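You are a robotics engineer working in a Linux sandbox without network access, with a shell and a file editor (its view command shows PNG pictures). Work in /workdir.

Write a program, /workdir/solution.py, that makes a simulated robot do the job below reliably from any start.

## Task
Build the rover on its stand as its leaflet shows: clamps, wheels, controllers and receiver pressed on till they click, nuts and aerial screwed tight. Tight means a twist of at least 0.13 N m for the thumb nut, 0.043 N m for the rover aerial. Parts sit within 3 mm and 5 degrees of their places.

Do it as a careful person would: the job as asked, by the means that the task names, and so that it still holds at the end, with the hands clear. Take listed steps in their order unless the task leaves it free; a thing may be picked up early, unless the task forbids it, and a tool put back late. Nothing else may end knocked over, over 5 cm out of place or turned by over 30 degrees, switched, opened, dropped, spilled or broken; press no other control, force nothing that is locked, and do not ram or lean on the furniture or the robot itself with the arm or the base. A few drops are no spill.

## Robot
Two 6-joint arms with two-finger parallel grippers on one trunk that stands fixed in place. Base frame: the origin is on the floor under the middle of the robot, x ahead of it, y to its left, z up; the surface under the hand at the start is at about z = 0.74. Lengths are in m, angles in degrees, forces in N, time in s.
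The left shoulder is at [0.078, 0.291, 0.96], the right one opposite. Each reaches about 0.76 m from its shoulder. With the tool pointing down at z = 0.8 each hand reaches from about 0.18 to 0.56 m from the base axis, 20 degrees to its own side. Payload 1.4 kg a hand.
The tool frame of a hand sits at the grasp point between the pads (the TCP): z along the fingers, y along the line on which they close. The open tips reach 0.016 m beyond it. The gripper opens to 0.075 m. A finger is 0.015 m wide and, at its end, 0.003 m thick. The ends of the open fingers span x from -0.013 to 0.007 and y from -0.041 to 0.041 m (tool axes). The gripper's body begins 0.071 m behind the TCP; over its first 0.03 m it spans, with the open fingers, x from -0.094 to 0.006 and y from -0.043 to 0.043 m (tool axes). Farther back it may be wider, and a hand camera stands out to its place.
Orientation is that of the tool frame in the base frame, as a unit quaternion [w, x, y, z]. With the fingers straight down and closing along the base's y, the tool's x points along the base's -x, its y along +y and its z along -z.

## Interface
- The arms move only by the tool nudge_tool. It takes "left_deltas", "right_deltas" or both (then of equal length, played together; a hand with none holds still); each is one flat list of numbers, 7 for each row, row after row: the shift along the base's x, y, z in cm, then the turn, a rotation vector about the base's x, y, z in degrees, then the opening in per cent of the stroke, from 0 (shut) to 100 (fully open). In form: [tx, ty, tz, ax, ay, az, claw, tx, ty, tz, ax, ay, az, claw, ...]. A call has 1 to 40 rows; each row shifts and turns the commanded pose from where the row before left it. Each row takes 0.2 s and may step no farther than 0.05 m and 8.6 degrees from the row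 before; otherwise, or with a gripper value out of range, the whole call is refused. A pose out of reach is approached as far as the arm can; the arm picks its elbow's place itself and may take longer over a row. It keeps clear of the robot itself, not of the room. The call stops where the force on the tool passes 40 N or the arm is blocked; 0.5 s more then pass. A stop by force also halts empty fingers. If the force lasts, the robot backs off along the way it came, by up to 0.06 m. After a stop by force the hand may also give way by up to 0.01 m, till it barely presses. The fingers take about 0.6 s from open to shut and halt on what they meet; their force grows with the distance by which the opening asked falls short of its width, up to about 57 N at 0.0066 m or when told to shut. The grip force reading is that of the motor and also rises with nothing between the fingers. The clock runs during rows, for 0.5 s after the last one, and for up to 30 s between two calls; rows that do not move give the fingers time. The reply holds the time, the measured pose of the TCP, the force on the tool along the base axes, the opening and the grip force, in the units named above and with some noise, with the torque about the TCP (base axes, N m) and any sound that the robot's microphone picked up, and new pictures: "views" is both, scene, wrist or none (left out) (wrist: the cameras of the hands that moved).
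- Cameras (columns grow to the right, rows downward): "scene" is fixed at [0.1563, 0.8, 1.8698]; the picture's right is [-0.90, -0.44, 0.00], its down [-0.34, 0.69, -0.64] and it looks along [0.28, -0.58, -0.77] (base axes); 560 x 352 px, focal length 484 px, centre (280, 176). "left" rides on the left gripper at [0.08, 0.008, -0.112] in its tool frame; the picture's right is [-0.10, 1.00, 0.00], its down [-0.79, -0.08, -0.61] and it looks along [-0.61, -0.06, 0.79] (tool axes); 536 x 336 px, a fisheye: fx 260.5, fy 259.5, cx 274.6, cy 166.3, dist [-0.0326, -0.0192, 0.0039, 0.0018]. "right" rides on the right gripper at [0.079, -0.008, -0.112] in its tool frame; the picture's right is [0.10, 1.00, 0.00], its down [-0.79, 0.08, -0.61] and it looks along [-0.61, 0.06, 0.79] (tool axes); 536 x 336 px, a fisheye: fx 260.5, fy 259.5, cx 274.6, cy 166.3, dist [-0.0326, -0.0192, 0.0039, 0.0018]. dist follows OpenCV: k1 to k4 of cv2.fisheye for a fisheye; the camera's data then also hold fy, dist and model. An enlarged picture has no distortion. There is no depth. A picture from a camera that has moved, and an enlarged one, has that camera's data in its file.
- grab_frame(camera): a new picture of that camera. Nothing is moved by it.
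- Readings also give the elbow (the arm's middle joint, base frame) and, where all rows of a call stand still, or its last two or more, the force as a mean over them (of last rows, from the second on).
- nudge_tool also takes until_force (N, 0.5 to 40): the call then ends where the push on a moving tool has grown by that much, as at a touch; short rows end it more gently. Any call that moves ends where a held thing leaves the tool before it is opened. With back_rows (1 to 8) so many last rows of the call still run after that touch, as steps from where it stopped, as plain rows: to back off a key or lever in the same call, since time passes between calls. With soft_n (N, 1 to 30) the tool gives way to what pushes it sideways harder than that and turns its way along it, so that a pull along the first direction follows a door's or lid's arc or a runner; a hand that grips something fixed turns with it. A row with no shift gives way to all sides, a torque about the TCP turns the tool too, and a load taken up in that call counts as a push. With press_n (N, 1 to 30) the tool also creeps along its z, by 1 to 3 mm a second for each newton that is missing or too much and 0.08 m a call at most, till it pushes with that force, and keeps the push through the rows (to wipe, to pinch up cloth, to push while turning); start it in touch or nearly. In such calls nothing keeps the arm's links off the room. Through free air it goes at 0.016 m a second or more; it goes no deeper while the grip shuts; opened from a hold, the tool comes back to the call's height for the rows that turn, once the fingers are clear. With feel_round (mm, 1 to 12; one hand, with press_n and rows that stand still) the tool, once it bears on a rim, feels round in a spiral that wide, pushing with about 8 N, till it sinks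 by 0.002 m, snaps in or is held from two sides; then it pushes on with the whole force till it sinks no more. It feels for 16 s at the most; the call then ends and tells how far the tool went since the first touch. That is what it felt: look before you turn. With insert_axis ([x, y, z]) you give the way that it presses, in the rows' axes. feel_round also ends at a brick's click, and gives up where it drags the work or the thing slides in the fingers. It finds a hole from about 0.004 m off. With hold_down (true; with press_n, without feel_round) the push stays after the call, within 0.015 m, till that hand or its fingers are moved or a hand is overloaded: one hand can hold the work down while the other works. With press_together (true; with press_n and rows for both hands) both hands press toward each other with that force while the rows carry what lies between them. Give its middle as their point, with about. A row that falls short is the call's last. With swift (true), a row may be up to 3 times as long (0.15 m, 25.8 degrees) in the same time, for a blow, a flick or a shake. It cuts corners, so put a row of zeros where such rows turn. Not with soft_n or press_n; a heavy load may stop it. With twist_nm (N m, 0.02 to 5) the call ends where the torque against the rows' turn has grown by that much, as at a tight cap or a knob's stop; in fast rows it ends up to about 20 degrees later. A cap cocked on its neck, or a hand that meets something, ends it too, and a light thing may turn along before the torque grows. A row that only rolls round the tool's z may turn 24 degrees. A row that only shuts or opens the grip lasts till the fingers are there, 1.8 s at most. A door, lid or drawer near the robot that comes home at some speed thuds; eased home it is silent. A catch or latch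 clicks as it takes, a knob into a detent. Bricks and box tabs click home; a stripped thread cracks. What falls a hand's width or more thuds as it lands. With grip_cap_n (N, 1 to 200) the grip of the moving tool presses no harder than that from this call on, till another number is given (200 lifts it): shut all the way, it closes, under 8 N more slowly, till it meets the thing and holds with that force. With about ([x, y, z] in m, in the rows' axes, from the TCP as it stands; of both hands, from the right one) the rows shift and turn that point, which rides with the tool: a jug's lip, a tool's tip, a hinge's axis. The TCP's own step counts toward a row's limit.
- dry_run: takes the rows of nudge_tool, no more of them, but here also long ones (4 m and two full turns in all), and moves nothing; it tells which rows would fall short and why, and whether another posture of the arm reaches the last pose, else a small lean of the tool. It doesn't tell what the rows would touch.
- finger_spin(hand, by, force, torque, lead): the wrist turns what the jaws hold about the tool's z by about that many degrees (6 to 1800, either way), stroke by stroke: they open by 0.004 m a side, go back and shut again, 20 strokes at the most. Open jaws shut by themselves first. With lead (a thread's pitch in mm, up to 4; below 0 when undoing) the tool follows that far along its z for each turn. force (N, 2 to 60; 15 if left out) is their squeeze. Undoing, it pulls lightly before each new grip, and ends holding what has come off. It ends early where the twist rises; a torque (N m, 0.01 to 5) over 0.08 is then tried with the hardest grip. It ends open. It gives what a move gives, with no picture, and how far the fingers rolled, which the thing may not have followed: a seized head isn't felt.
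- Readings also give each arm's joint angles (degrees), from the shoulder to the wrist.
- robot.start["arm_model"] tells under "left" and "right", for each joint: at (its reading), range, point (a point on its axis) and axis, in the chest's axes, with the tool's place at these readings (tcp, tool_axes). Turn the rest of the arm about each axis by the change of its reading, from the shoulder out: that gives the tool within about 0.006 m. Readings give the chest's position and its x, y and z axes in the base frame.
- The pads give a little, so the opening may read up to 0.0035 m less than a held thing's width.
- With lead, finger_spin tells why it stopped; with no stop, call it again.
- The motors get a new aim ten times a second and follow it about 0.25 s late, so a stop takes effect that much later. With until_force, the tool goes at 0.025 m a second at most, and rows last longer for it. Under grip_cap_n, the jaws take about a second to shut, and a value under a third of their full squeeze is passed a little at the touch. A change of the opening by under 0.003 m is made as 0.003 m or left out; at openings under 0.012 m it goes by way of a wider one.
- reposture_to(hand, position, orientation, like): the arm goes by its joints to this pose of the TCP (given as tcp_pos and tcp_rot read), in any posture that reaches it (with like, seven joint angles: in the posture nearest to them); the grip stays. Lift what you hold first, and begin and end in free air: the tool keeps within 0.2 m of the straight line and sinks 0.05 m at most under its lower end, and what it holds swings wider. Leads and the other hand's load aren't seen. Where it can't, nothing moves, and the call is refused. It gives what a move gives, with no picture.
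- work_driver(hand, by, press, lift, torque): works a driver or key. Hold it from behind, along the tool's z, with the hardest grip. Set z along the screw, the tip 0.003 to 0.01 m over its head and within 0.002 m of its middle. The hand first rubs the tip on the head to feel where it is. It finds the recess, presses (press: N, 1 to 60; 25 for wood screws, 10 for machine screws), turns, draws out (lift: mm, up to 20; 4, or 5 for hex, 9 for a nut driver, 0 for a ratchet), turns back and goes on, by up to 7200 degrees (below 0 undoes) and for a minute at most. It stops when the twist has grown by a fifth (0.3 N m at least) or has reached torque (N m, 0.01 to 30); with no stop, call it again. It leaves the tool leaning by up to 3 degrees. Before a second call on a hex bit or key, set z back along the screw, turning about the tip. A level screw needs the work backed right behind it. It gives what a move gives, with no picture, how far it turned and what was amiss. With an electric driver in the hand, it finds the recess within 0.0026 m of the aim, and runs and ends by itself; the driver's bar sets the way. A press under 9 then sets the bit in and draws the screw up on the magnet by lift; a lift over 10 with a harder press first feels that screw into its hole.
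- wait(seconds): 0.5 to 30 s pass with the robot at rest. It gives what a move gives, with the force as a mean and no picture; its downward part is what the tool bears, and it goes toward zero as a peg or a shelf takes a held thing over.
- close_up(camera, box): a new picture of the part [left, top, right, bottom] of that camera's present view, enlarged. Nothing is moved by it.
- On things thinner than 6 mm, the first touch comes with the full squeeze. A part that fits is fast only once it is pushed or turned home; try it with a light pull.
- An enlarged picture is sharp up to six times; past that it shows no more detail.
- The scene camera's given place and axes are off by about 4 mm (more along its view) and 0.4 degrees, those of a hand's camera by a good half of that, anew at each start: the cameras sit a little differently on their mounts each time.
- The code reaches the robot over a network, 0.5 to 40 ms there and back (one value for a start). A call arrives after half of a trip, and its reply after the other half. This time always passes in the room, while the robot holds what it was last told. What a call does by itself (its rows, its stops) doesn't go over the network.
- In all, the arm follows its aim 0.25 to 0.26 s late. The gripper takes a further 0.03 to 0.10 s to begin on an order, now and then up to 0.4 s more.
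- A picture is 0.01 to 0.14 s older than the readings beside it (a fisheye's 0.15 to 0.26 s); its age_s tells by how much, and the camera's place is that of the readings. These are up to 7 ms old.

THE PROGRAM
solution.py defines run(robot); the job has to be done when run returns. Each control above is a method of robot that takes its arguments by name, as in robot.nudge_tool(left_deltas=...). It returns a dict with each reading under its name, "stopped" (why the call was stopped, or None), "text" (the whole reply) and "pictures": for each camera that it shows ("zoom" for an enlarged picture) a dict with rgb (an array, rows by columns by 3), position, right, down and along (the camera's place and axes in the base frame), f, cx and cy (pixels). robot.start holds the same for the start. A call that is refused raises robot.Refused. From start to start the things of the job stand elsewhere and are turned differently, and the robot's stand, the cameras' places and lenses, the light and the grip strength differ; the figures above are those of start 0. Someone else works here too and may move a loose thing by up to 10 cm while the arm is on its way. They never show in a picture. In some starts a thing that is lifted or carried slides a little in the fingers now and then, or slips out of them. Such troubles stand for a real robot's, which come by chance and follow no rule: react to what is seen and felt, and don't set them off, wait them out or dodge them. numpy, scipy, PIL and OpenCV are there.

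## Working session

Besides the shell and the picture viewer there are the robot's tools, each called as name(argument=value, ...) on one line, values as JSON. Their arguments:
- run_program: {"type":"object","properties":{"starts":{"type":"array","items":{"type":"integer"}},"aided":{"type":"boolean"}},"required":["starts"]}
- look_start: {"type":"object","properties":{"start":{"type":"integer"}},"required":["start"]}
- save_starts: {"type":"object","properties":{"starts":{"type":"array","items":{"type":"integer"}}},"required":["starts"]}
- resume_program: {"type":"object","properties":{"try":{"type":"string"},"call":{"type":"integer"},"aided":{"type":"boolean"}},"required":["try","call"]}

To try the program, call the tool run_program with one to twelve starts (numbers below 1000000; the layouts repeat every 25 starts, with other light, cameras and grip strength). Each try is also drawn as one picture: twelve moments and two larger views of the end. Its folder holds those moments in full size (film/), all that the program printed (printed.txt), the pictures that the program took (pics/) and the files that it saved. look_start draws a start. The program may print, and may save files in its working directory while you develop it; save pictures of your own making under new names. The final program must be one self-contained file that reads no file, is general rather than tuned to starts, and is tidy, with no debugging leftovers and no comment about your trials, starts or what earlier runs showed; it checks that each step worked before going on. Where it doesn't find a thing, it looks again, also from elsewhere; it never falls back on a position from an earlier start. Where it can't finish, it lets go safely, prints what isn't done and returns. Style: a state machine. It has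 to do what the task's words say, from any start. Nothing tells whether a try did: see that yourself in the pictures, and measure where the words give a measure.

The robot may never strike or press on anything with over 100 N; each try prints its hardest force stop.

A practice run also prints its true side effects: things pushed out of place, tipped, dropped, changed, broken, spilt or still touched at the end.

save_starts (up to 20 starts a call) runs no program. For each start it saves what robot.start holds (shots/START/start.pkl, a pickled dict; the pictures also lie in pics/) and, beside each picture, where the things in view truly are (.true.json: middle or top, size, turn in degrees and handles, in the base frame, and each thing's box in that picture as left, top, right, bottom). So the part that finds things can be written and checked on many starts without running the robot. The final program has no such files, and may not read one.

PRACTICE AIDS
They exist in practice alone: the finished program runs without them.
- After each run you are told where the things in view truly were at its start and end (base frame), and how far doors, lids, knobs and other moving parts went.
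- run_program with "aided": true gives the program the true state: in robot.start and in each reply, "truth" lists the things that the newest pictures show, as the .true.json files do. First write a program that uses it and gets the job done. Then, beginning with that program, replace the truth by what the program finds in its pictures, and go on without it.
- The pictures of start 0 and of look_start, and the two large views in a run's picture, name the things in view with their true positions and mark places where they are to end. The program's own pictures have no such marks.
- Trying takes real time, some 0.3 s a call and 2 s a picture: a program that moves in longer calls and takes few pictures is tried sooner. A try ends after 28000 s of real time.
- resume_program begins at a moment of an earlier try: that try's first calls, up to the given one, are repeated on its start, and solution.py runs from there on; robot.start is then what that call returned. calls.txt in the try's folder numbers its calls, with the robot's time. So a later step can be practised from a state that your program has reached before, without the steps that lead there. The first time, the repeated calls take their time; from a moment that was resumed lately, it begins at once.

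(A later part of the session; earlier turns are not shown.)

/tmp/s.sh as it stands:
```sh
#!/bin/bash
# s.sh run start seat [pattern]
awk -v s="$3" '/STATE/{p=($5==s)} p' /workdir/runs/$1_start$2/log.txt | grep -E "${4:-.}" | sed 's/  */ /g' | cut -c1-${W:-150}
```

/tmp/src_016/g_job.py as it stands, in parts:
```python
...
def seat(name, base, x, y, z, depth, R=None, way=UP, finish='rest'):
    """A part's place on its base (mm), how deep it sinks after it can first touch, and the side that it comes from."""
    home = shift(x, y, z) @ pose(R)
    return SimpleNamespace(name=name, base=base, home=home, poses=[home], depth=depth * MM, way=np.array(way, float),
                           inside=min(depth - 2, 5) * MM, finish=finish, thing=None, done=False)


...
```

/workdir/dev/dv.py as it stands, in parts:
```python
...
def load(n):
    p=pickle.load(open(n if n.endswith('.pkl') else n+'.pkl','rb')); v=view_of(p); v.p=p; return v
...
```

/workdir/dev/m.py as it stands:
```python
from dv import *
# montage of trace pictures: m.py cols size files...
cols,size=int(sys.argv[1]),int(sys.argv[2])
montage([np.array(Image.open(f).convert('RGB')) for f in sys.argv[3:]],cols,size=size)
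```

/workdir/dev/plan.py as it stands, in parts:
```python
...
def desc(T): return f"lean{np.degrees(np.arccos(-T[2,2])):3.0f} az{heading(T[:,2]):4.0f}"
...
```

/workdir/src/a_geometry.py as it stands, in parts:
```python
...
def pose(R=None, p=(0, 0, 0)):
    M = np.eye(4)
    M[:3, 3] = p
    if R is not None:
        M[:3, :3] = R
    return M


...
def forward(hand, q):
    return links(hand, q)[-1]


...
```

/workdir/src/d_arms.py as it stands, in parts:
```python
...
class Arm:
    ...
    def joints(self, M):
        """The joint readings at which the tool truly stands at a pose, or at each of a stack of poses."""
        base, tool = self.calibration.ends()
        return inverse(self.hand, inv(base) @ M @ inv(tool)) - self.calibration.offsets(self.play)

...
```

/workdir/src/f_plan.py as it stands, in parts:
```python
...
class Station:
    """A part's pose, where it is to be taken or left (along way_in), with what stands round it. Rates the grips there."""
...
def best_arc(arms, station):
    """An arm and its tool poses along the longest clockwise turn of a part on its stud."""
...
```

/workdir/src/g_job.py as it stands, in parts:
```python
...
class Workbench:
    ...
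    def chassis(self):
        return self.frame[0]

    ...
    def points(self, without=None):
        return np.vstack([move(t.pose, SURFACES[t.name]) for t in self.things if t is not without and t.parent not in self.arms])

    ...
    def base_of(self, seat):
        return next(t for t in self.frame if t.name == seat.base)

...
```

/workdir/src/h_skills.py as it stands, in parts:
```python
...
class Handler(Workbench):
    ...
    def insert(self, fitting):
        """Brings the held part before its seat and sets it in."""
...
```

```bash
cd /workdir; grep -B4 -A3 "blocked" runs/025_start35/log.txt | grep -v "see chassis" | sed 's/  */ /g' | cut -c1-170; W=150 /tmp/s.sh 025 35 12 | grep -E "stroke|ARC|MISFIT" | cut -c1-135 | awk 'NR<4||NR>22' | head -40
```

```text
[46 115s] ! nudge_tool stopped: stopped in row 22 (right hand): the arm was blocked; the commanded pose is now the measured one
[46 115s] TROUBLE the right arm stopped in row 22 (right hand): the arm was blocked; the commanded pose is now the measured one
[46 115s] STATE recover None None
[46 115s] STATE plan None None
[46 115s] STATE tidy None None
--
[604 893s] left -27.37
[608 900s] ! nudge_tool stopped: stopped in row 9 (right hand): the torque grew by the amount asked; the commanded pose is now the measured one
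[608 900s] stroke grip 50 w 18.6 at [4.37 1.68 1.2 ] end 8 15 [-0.92 0.9 2.18 -5.81 -0.52 -0.34] T [ 0.06 0.14 -0.08] stopped in row 9 (right hand): the torque grew by th
[611 904s] left -87.37
[613 906s] ! nudge_tool stopped: stopped in row 2 (right hand): the arm was blocked; the commanded pose is now the measured one
[613 906s] TROUBLE the right arm stopped in row 2 (right hand): the arm was blocked; the commanded pose is now the measured one
[613 906s] STATE recover 12 nut
[616 910s] STATE check 12 nut
[184 334s] MISFIT nut [-0.24 0.22 5.29] 0.7 0.6
[187 344s] ARC right 8 50.05 4.6
[189 349s] stroke grip 10 w 18.9 at [2.74 0.54 1.11] end 14 15 [-1.34 2.24 0.28 -8.09 -2.79 -5.16] T [-0.01 0.16 0.05] None
[294 512s] stroke grip 10 w 0.0 at [6.65 1.59 9.02] end 0 15 [ 0.58 -1.19 0.18 6.65 1.59 9.02] T [ 0.06 -0.04 0.03] None
[299 521s] stroke grip 10 w 24.6 at [-3.12 0.06 -6.82] end 0 15 [ 0.03 0.58 0.05 -3.12 0.06 -6.82] T [-0.02 0.02 0.12] None
[305 529s] stroke grip 10 w 18.6 at [-0.1 0.21 -2.03] end 14 15 [-0.66 1.66 0.41 -6.51 -1.91 -4.08] T [ 0.23 -0.12 0.05] None
[310 537s] stroke grip 10 w 0.0 at [ 9.49 1.62 10.43] end 0 15 [ 0.44 -1.43 0.14 9.49 1.62 10.43] T [-0.07 0.04 -0.06] None
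[316 546s] stroke grip 10 w 19.2 at [-1.46 0.01 -5.96] end 14 15 [ -0.99 2.39 0.44 -10.27 -3.83 -12.61] T [ 0.14 -0.06 0.07] None
[321 554s] stroke grip 10 w 0.0 at [4.74 2.35 8.41] end 0 15 [ 1.12 -1.92 0.57 4.74 2.35 8.41] T [ 0.01 -0.05 0.02] None
[327 562s] stroke grip 10 w 18.6 at [ 0.8 -0.02 -1.32] end 14 15 [ -1.6 2.87 0.87 -10.86 -3.33 -9.85] T [ 0.15 -0.05 0.08] None
[332 571s] stroke grip 10 w 0.0 at [7.46 0.54 9.44] end 0 15 [ 0.7 -1.54 0.23 7.46 0.54 9.44] T [ 0.06 -0.06 0.01] None
[337 580s] stroke grip 10 w 24.0 at [-1.16 -2. -4.36] end 0 15 [-0.08 0.84 0.09 -1.16 -2. -4.36] T [-0.03 0.13 0.02] None
[343 588s] stroke grip 10 w 18.9 at [0.93 0.17 2.68] end 14 15 [ -2.14 3.4 0.92 -12.66 -3.36 -10.82] T [0.03 0.01 0.07] None
[348 597s] stroke grip 10 w 0.0 at [ 4.29 2.59 10.02] end 0 15 [ 0.93 -1.5 0.68 4.29 2.59 10.02] T [ 0.05 0.04 -0.01] None
[354 604s] stroke grip 10 w 19.2 at [ 0.59 -0.27 -0.1 ] end 14 15 [ -1.56 3.07 0.85 -9.78 -3.48 -12.03] T [0.03 0.12 0.1 ] None
[359 612s] stroke grip 50 w 0.0 at [ 6.79 -0.05 9.76] end 0 15 [ 0.1 -1.31 -0.02 6.79 -0.05 9.76] T [-0.08 0.03 -0.01] None
[364 620s] stroke grip 50 w 18.6 at [ 1.28 1.83 -0.73] end 14 15 [ -2.92 2.46 0.61 -8.56 -5.11 -10.5 ] T [ 0.11 -0.2 0.03] None
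[369 628s] stroke grip 50 w 0.0 at [6.37 1.17 9.18] end 0 15 [ 0.88 -1.78 0.41 6.37 1.17 9.18] T [ 0.04 -0.05 0.01] None
[375 637s] stroke grip 50 w 18.0 at [ 1.37 1.84 -1.08] end 14 15 [-1.82 1.25 0.38 -6.94 -4.3 -6.81] T [ 0.06 -0.22 0.02] None
[380 644s] stroke grip 50 w 0.0 at [5.64 0.61 9.27] end 0 15 [ 0.54 -1.91 0.44 5.64 0.61 9.27] T [ 0.01 -0.05 0.02] None
[384 650s] stroke grip 50 w 18.6 at [ 1.97 -0.83 0.51] end 14 15 [-2.35 2.82 0.75 -9.7 -2.87 -6.52] T [ 0.07 -0.11 0.05] None
[389 658s] stroke grip 50 w 0.0 at [ 9.39 2.45 10.37] end 0 15 [ 0.65 -2.23 0.41 9.39 2.45 10.37] T [-0.01 -0.07 -0.05] None
[394 666s] stroke grip 50 w 23.7 at [-1.71 -0.51 -4.42] end 0 15 [ 0.15 0.63 0.35 -1.71 -0.51 -4.42] T [0.05 0.28 0.19] None
[399 675s] stroke grip 50 w 23.1 at [-0.42 -0.93 -2.5 ] end 0 15 [-0.13 0.6 0.25 -0.42 -0.93 -2.5 ] T [0.02 0.27 0.1 ] None
[405 685s] stroke grip 50 w 18.0 at [0.99 0.12 0.21] end 14 15 [-1.64 2.35 0.63 -8.98 -4.2 -7.73] T [ 0.12 -0.22 0.09] None
[411 696s] stroke grip 50 w 18.6 at [2.56 0.53 3.71] end 14 15 [-2.14 1.61 0.43 -7.25 -1.79 -2.03] T [ 0.05 -0.16 0.12] None
[416 704s] stroke grip 50 w 0.0 at [6.94 2.02 8.84] end 0 15 [ 0.65 -1.79 0.35 6.94 2.02 8.84] T [ 0. -0.1 0.01] None
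[421 712s] stroke grip 50 w 23.4 at [-3.91 0.26 -4.83] end 0 15 [ 0.28 0.73 0.36 -3.91 0.26 -4.83] T [0.03 0.16 0.15] None
[427 722s] stroke grip 50 w 18.0 at [ 1.02 -0.29 -0.6 ] end 14 15 [ -2.42 3.73 0.89 -12.74 -3.35 -11.84] T [ 0.11 -0.1 0.07] None
[432 730s] stroke grip 50 w 0.0 at [10.96 1.23 9.22] end 0 15 [ 0.59 -2.14 0.31 10.96 1.23 9.22] T [-0.05 -0.07 -0.05] None
[437 734s] stroke grip 50 w 5.7 at [5. 0.68 6.98] end 0 15 [ 0.94 -1.97 0.75 5. 0.68 6.98] T [-0.15 -0.01 0.02] None
[442 738s] stroke grip 50 w 5.7 at [ 5.4 -0.81 6.61] end 0 15 [ 0.96 -1.58 0.49 5.4 -0.81 6.61] T [-0.03 -0.17 0.07] None
[447 743s] stroke grip 50 w 5.7 at [ 4.88 -0.53 6.62] end 0 15 [ 1.05 -1.19 0.43 4.88 -0.53 6.62] T [-0.11 -0.04 0.01] None
[452 748s] stroke grip 50 w 6.0 at [ 5.4 -0.44 6.07] end 0 15 [ 0.63 -1.17 -0.29 5.4 -0.44 6.07] T [0.08 0.06 0.04] None
[457 752s] stroke grip 50 w 5.7 at [ 5.44 -0.24 6.52] end 0 15 [ 0.65 -1.54 -0.1 5.44 -0.24 6.52] T [ 0.05 -0.12 0.05] None
[462 757s] stroke grip 50 w 5.7 at [4.66 0.54 6.12] end 0 15 [ 0.9 -1.39 0.21 4.66 0.54 6.12] T [ 0.02 -0.1 0.02] None
[467 761s] stroke grip 50 w 5.7 at [ 5.08 -0.33 6.61] end 0 15 [ 0.46 -1.54 -0.02 5.08 -0.33 6.61] T [0.09 0.02 0.01] None
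[472 766s] stroke grip 50 w 5.7 at [4.97 0.19 6. ] end 0 15 [ 0.81 -1.27 0.12 4.97 0.19 6. ] T [ 0.07 -0.02 0.01] None
[477 770s] stroke grip 50 w 5.7 at [ 4.55 -0.02 6.04] end 0 15 [ 1.11 -1.13 -0.29 4.55 -0.02 6.04] T [ 0.1 -0.11 0. ] None
[482 775s] stroke grip 50 w 5.7 at [5.96 0.28 6.41] end 0 15 [ 0.87 -1.24 -0.01 5.96 0.28 6.41] T [0.06 0.05 0.04] None
```

```bash
cd /workdir; sed -n 1,200p runs/025_start35/log.txt | grep -v " found [a-z]" | sed 's/  */ /g' | cut -c1-140 | awk '{n=substr($1,2)+0} n>=28 && n<=60' | head -40; echo ...; W=140 /tmp/s.sh 025 35 12 "grip [0-9.]* for|advance|aim|ROUTE" | head;  W=140 /tmp/s.sh 025 35 13 "stroke|ARC" | head -6; W=140 /tmp/s.sh 025 35 12 "stroke|ARC" | sed -n 2,8p; sed -n 120,179p src/a_geometry.py
```

```text
[29 74s] see fingers found 0.56 sure 0.0 surprise 1.8 moved [-0.02 0.05 0.02 -4.15 -0.7 0.8 ]
[31 76s] see chassis found 0.57 sure 0.0 surprise 1.5 moved [ -0.27 3.45 -2.59 -10.92 -6.77 -16.25]
[33 82s] see chassis found 0.75 sure 0.0 surprise 20.2 moved [ 0.97 3.58 0.41 -1.54 3. -1.38]
[35 87s] see chassis found 0.72 sure 0.0 surprise 31.8 moved [ 1.54 1.7 -0.07 0.71 3.11 5.99]
[37 92s] see chassis found 0.69 sure 0.0 surprise 12.3 moved [-0.72 0.72 0.02 -0.77 -0.08 2.33]
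[39 96s] see chassis found 0.78 sure 0.0 surprise 3.2 moved [ 0.03 0.24 -0.03 0. -0.87 0.26]
[41 99s] see chassis found 0.75 sure 0.0 surprise 5.9 moved [ 0.17 0.29 -0.08 -1.59 -0.47 -0.07]
[43 104s] see chassis found 0.79 sure 0.0 surprise 1.3 moved [-0.04 0.19 0.06 -0.4 -0.12 0. ]
[45 108s] see chassis found 0.19 sure 0.0 surprise 3.3 moved [-0.08 -0.15 -0.07 -1.54 -3.79 -3.75]
[46 115s] ! nudge_tool stopped: stopped in row 22 (right hand): the arm was blocked; the commanded pose is now the measured one
[46 115s] TROUBLE the right arm stopped in row 22 (right hand): the arm was blocked; the commanded pose is now the measured one
[46 115s] STATE recover None None
[46 115s] STATE plan None None
[46 115s] STATE tidy None None
[46 115s] STATE drag None None
[49 120s] see clamp found 0.96 sure 0.88 surprise 17.6 moved [ 0.05 -1.44 0.4 4.39 2.24 -1.5 ]
[49 120s] see clamp found 0.74 sure 0.65 surprise 15.9 moved [ 0.92 -3.71 0.98 0.99 0.04 -1.07]
[49 120s] STATE plan None None
[49 120s] STATE tidy None None
[49 120s] STATE drag None None
[51 127s] see clamp found 0.8 sure 0.73 surprise 6.6 moved [ 0.15 -0.34 -0.37 -0.52 -1.5 -1.94]
[55 135s] dragged 0.0 [ 0.26 -1.06 -0.05 2.08 1.34 1.97] [-62.72 -64.93 0.19]
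[57 138s] STATE search None None
[59 142s] see round found 0.0 sure 0.0 surprise 0.0 moved [0. 0. 0. 0. 0. 0.]
[59 142s] STATE plan None None
[59 142s] STATE tidy None None
[59 142s] STATE drag None None
...
[156 295s] ROUTE right 19.6 0.31 [ 584.18 -302.87 739.93]
[158 299s] ROUTE right 19.6 0.31 [ 583.03 -299.6 740.49]
[163 307s] grip 18.6 for 19.6 [-0. -0.13 0.22 2.09 0.98 1.67]
[168 314s] aim 33.01 [-1.82 -2.42 0. ] room 27.99 5.53
[170 317s] aim 10.7 [-0.29 -0.18 0. ] room 28.02 5.59
[175 323s] advance 1.55 [-0.35 -0.33 0. ]
[176 324s] advance 0.07 [-0.55 -0.03 0. ]
[179 326s] aim 0.4 [0.15 0.08 0. ] room 29.17 6.6
[1074 1367s] ARC right 10 25.42 4.6
[1076 1373s] stroke grip 10 w 18.6 at [-0. 1.03 -3.53] end 18 19 [ 0.03 -0.14 0.08 1.51 0.94 -3.36] T [0.07 0.13 0.04] None
[1081 1385s] stroke grip 10 w 18.9 at [ 1.14 -1.3 1.48] end 18 19 [ 0.82 -0.36 0.05 0.87 0.96 0.46] T [0.02 0.06 0.04] None
[1086 1397s] stroke grip 10 w 18.9 at [ 0.38 -1.06 -1.27] end 18 19 [ 0.59 -0.14 -0.13 1.24 0.26 -1.74] T [ 0.05 -0.04 0.07] None
[1090 1408s] stroke grip 10 w 18.9 at [ 0.88 -0.22 -0.68] end 18 19 [ 0.45 -0.31 0.13 1.32 0.06 -1.38] T [0.02 0.01 0.08] None
[1094 1418s] stroke grip 10 w 18.9 at [ 0.73 0.58 -0.33] end 18 19 [ 0.43 -0.44 -0.02 1.81 0.48 -0.31] T [0.03 0.16 0.08] None
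[189 349s] stroke grip 10 w 18.9 at [2.74 0.54 1.11] end 14 15 [-1.34 2.24 0.28 -8.09 -2.79 -5.16] T [-0.01 0.16 0.05] None
[194 357s] stroke grip 10 w 0.0 at [4.99 1.05 9.1 ] end 0 15 [ 0.44 -1.24 0.01 4.99 1.05 9.1 ] T [-0.03 -0.01 -0.03] None
[199 364s] stroke grip 10 w 18.6 at [0.96 0.11 2.32] end 14 15 [ -2.7 3.63 0.35 -12.99 -5.46 -11.96] T [ 0.07 -0.01 0.04] None
[204 372s] stroke grip 10 w 0.0 at [5.4 1.81 9.53] end 0 15 [ 0.55 -1.04 0.04 5.4 1.81 9.53] T [-0.02 0.01 -0.01] None
[210 380s] stroke grip 10 w 18.9 at [-0.13 -1.18 -3.28] end 14 15 [ -1.84 2.9 0.6 -11.04 -2.23 -9.4 ] T [0.11 0.08 0.07] None
[215 388s] stroke grip 10 w 0.0 at [ 5.93 -0.36 8.89] end 0 15 [ 0.37 -0.84 0.05 5.93 -0.36 8.89] T [-0.02 -0.07 0.03] None
[220 395s] stroke grip 10 w 18.9 at [ 2.2 -0.35 1.02] end 14 15 [ -1.93 2.97 0.82 -11.11 -0.98 -6.5 ] T [0.01 0.08 0.03] None

# ---------------------------------------------------------------- the arm's kinematics

UPPER, FORE, ELBOW_STEP, WRIST, HAND, CRANK = 0.264, 0.245, 0.06, 0.074, 0.1657, 0.044
LOW = np.array([-75.0, -88, 22, -88, 2, -118])
HIGH = np.array([75.0, 118, 150, 88, 178, 118])


def shoulder(hand):
    return np.array([0.06, 0.3 * SIDE[hand], 0.96])


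def links(hand, q):
    """The frames after each joint, and last the TCP."""
    s = SIDE[hand]
    steps = [pose(rz(-s * q[0]), shoulder(hand)), pose(ry(q[1]), (0.02, 0, 0)), pose(ry(q[2]), (0, 0, UPPER)),
             pose(ry(q[3]), (-ELBOW_STEP, 0, FORE)), pose(rx(-s * (q[4] - 90)), (0, 0, WRIST)), pose(rz(-s * q[5])),
             pose(None, (CRANK, 0, HAND))]
    return list(itertools.accumulate(steps, np.matmul))


def forward(hand, q):
    return links(hand, q)[-1]


def inverse(hand, M, least_elbow=0.0):
    """The joint angles for a TCP pose, or for a stack of them. Out of reach, the elbow comes out as straight as it may."""
    s, x, z = SIDE[hand], M[..., :3, 0].T, M[..., :3, 2].T
    w = (M[..., :3, 3] - shoulder(hand)).T - HAND * z - CRANK * x
    yaw = np.arctan2(w[1], w[0])
    (x_out, x_side), (z_out, z_side) = ((np.cos(yaw) * v[0] + np.sin(yaw) * v[1],
                                         np.cos(yaw) * v[1] - np.sin(yaw) * v[0]) for v in (x, z))
    pitch, swing = np.arctan2(z_out, z[2]) % (2 * np.pi), np.arcsin(np.clip(z_side, -1, 1))
    roll = np.arctan2(np.cos(swing) * x_side - np.sin(swing) * (np.sin(pitch) * x_out + np.cos(pitch) * x[2]),
                      np.cos(pitch) * x_out - np.sin(pitch) * x[2])
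    out, up = np.hypot(w[0], w[1]) - 0.02 - WRIST * np.sin(pitch), w[2] - WRIST * np.cos(pitch)
    fore, kink = np.hypot(FORE, ELBOW_STEP), np.arctan2(ELBOW_STEP, FORE)
    bend = np.arccos(np.clip((out ** 2 + up ** 2 - UPPER ** 2 - fore ** 2) / (2 * UPPER * fore), -1, 1))
    bend = np.maximum(bend, np.radians(least_elbow) - kink)
    lift = np.arctan2(out, up) - np.arctan2(fore * np.sin(bend), UPPER + fore * np.cos(bend))
    elbow = bend + kink
    return np.degrees([-s * yaw, lift, elbow, pitch - lift - elbow, np.pi / 2 + s * swing, -s * roll]).T


def reachable(hand, M):
    """The pose nearest to M that the joints' ranges allow; a little of the tool's direction is given up before its place."""
    nearest = M
    for attempt in range(5):
        P = forward(hand, np.clip(inverse(hand, pose(nearest[:3, :3], M[:3, 3]), LOW[2]), LOW, HIGH))
        if attempt and np.linalg.norm((P - M)[:3, :3]) > 0.2:
            break
        nearest = P
    return nearest


def joint_motions(hand, q, frame):
    """For each joint (a column), the six numbers of the motion that one degree gives, in the axes of frame."""
    s, back = -SIDE[hand], inv(frame)
    return np.array([sign * carry_over(back @ link)[:, axis]
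                     for link, axis, sign in zip(links(hand, q), (2, 1, 1, 1, 0, 2), (s, 1, 1, 1, s, s))]).T
```

```bash
cd /workdir; cat > /tmp/v.py <<'E'
import sys; sys.path.insert(0,'/workdir/dev')
from plan import *
for run,pat in (('35','018'),('25','0'),('31','0'),('36','0')):
    f=[f for f in sorted(glob.glob(f'/workdir/runs/025_start{run}/ck/*_fasten.pkl')) if pickle.load(open(f,'rb')).seat.name=='nut'][0]
    w=pickle.load(open(f,'rb')); seat=w.seat; base=w.base_of(seat).pose
    arm,tools=best_arc(w.arms, Station(seat.name, base @ seat.home, w.points(seat.thing), UP))
    print(f,w.chassis.pose[:3,3]/MM,arm.hand,'cal',arm.calibration.x, len(arm.calibration.sights),'q now',arm.q,'other',arm.other.q)
    for T in tools[[0,3,-1]]: print('   ',arm.joints(T),desc(T),T[:3,3]/MM)
    print('   aim-read',gap(arm.aim,arm.read), 'fk',gap(forward(arm.hand,arm.q),arm.read))
E
python /tmp/v.py; ls runs/025_start35 runs/025_start35/film | head -40; sed -n '44,50p;186,192p' runs/025_start35/calls.txt | cut -c1-250
```

```text
/workdir/runs/025_start35/ck/0184_fasten.pkl [551.74 -77.78 772.5 ] right cal [  0.44   0.62  -0.18  -6.46   1.66  -2.88  -0.37  -0.36   0.   -26.81  -1.1    6.29   0.02  -0.12  -0.05   0.39   0.54  -2.44] 19 q now [ 24.1  54.2  54.2  40.8 103.   22.5] other [  1.3 -50.1 109.8  85.2  90.7   0.8]
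    [ 12.5   66.83  44.6   45.7   45.23 -47.63] lean 50 az  75 [593.14 -85.79 829.08]
    [19.54 49.58 81.94  5.11 80.17 -3.42] lean 50 az  30 [588.01 -81.88 829.08]
    [ 30.    64.56  48.95  42.19 129.55  51.48] lean 50 az -30 [587.98 -73.46 829.08]
   aim-read [-0.13  0.64  0.2   0.77 -3.01 -4.82] fk [-0.04 -0.06  0.07  0.12  0.33 -0.01]
/workdir/runs/025_start25/ck/0165_fasten.pkl [595.84 -71.37 772.5 ] right cal [-0.51  0.4   0.18  0.89 -1.    0.31 -0.47 -0.24 -0.   -2.17  5.21  1.76 -0.05 -0.22  0.01 -0.37  0.19 -2.55] 20 q now [ 25.5  52.9  59.6  23.2 108.6  17.9] other [  0.1 -50.  109.6  85.4  90.   -0.1]
    [ 11.92  70.89  38.42  36.3   43.57 -48.56] lean 55 az  75 [636.98 -80.42 828.29]
    [19.65 51.27 81.45 -8.74 82.11 -5.95] lean 55 az  30 [631.55 -76.18 828.29]
    [ 31.14  68.23  43.57  32.29 136.32  46.08] lean 55 az -30 [631.62 -67.17 828.29]
   aim-read [-0.13  0.37  0.06 -0.75 -1.79 -4.73] fk [-0.02  0.   -0.11  0.52  0.08 -0.73]
/workdir/runs/025_start31/ck/0231_fasten.pkl [ 546.99 -174.16  772.5 ] right cal [ 0.01  0.36  0.23  1.72  0.77  6.24 -0.31 -0.04  0.    3.67  0.3   1.54 -0.29 -0.11  0.12  0.41 -1.16 -3.06] 20 q now [ 17.5  43.9  69.   36.1 107.1  22. ] other [  2.2 -50.  109.6  85.1  91.3   1.6]
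    [  1.63  53.18  71.41  30.68  37.26 -68.46] lean 55 az  75 [ 588.18 -182.98  828.29]
    [  9.26  37.59 107.12 -20.29  72.23 -18.2 ] lean 55 az  30 [ 582.72 -178.76  828.29]
    [ 25.94  67.21  42.71  62.03 143.74  76.85] lean 55 az -60 [ 586.05 -166.46  828.29]
   aim-read [-0.02  0.65  0.05 -2.54 -0.55 -5.72] fk [-0.04  0.14 -0.01 -0.16  0.47 -1.41]
/workdir/runs/025_start36/ck/0158_fasten.pkl [ 550.72 -172.71  772.5 ] right cal [  0.4    0.65  -0.29  -4.15   0.66   3.17  -0.47  -0.6    0.   -19.56   0.25   3.99  -0.08  -0.1    0.03   0.55  -0.08  -2.22] 19 q now [ 17.4  44.7  70.7  33.3 109.5  22.1] other [  0.6 -49.9 109.8  85.   90.6   0.5]
    [  3.87  63.89  46.92  55.21  46.95 -66.77] lean 45 az  75 [ 592.26 -180.24  829.76]
    [  9.45  44.87  86.74   9.42  74.77 -17.39] lean 45 az  30 [ 587.54 -176.62  829.76]
    [ 21.18  60.25  53.94  48.45 129.15  55.55] lean 45 az -45 [ 588.78 -167.23  829.76]
   aim-read [-0.03  0.3   0.48 -0.65 -0.83 -0.83] fk [-0.05  0.07  0.05  0.38 -0.3  -0.77]
runs/025_start35:
calls.txt
ck
film
film.png
log.txt
overview.pkl
pics
printed.txt
solution.py
tr

runs/025_start35/film:
00_0s.png
01_64s.png
02_135s.png
03_208s.png
04_332s.png
05_458s.png
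06_702s.png
07_959s.png
08_1179s.png
09_1379s.png
10_1698s.png
11_1982s.png
44 108.2 s nudge_tool
45 108.2 s close_up
46 114.8 s nudge_tool
47 116.4 s reposture_to
48 120.1 s nudge_tool
49 120.1 s close_up
50 127.3 s nudge_tool
186 340.4 s close_up
187 344.0 s nudge_tool
188 345.5 s nudge_tool
189 349.0 s nudge_tool
190 349.9 s nudge_tool
191 353.4 s nudge_tool
192 354.1 s nudge_tool
```

```bash
cd /workdir; python dev/m.py 3 530 runs/025_start35/tr/004[35]_chassis.jpg runs/025_start35/tr/0186_*.jpg runs/025_start35/film/0[45]_*.png; grep -E "^\[(18[0-9]) " runs/025_start35/log.txt | cut -c1-150; cat runs/025_start35/printed.txt | head
```

```text
[183 334s] STATE check 12 nut
[184 334s]   see chassis found 0.66 sure 0.0 surprise 11.8 moved [ 0.2  -0.14 -0.37  0.59 -0.3   0.47]
[184 334s]   see deck found 0.76 sure 0.74 surprise 2.9 moved [-0.01 -0.13 -0.3  -0.24  0.1   0.22]
[184 334s]   see nut found 0.8 sure 0.6 surprise 1.4 moved [-0.18  0.68 -0.21 -0.25  0.22  2.5 ]
[184 334s]   see nut found 0.77 sure 0.57 surprise 2.2 moved [-0.29  0.55 -0.92 -1.06  1.82  0.09]
[184 334s]   see nut found 0.78 sure 0.58 surprise 0.4 moved [-0.34  0.59 -3.8  -1.17  1.79  0.16]
[184 334s]    MISFIT nut [-0.24  0.22  5.29] 0.7 0.6
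[184 334s] STATE fasten 12 nut
[186 340s]   see chassis found 0.66 sure 0.0 surprise 4.8 moved [0.13 0.42 0.14 6.19 1.07 1.19]
[186 340s]   see deck found 0.7 sure 0.61 surprise 1.9 moved [ 0.02 -0.04 -0.18  0.22 -0.34  0.16]
[187 344s]    ARC right 8 50.05 4.6
[189 349s]    stroke grip 10 w 18.9 at [2.74 0.54 1.11] end 14 15 [-1.34  2.24  0.28 -8.09 -2.79 -5.16] T [-0.01  0.16  0.05] None
Setback: the right arm stopped in row 22 (right hand): the arm was blocked; the commanded pose is now the measured one
Setback: the right arm stopped in row 2 (right hand): the arm was blocked; the commanded pose is now the measured one
Setback: the aerial sits badly in the fingers
Setback: the aerial is out of reach
Setback: the aerial is out of reach
Setback: the aerial is out of reach
Setback: the aerial is out of reach
Setback: the aerial is out of reach
Setback: the aerial is out of reach
Setback: the aerial is out of reach
```

View /tmp/a.png

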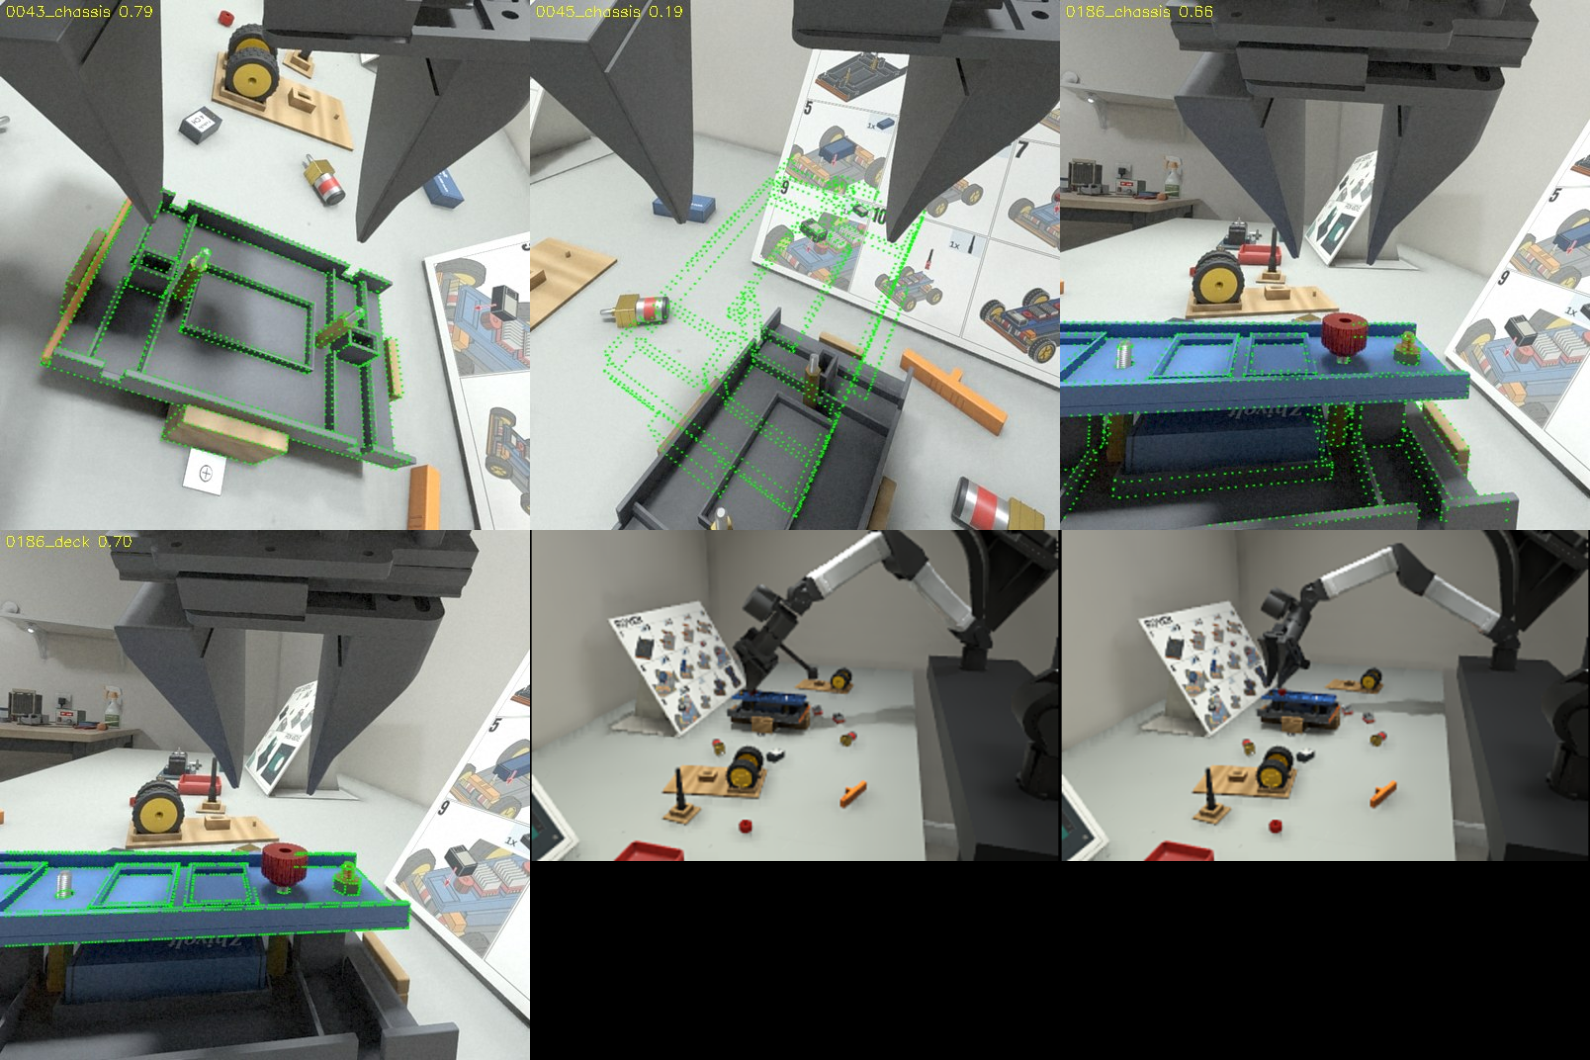

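```bash
cd /workdir; ls; ls dev; wc -l src/*
```

```text
dev
pics
runs
shots
solution.py
src
start0
__pycache__
build.py
cal1.pkl
cal1.py
cal2.py
cal3.py
cal4.py
cal5.py
cal6.py
cal7.py
ch.pkl
cov.py
cov2.py
cov3.py
cov4.py
d2.py
d3.py
deck.pkl
det.py
dims.py
dims2.py
dv.py
ed.py
ex.py
far.py
fr.py
full.py
harness.py
id1.py
id2.py
id3.py
kin.py
m.py
m_ch.py
meas.py
old
plan.py
refit.py
resume.txt
s_015.py
s_016.py
s_019.py
s_motor.py
sheet.py
showdet.py
sights.pkl
st.py
stiff.py
t1.py
t2.py
vis.py
w3.py
w4.py
why.py
why2.py
      0 src/__pycache__
    179 src/a_geometry.py
    128 src/b_models.py
    267 src/c_vision.py
    261 src/d_arms.py
    174 src/e_world.py
    337 src/f_plan.py
    305 src/g_job.py
    416 src/h_skills.py
    218 src/i_machine.py
   2285 totalwc: src/__pycache__: Is a directory
```

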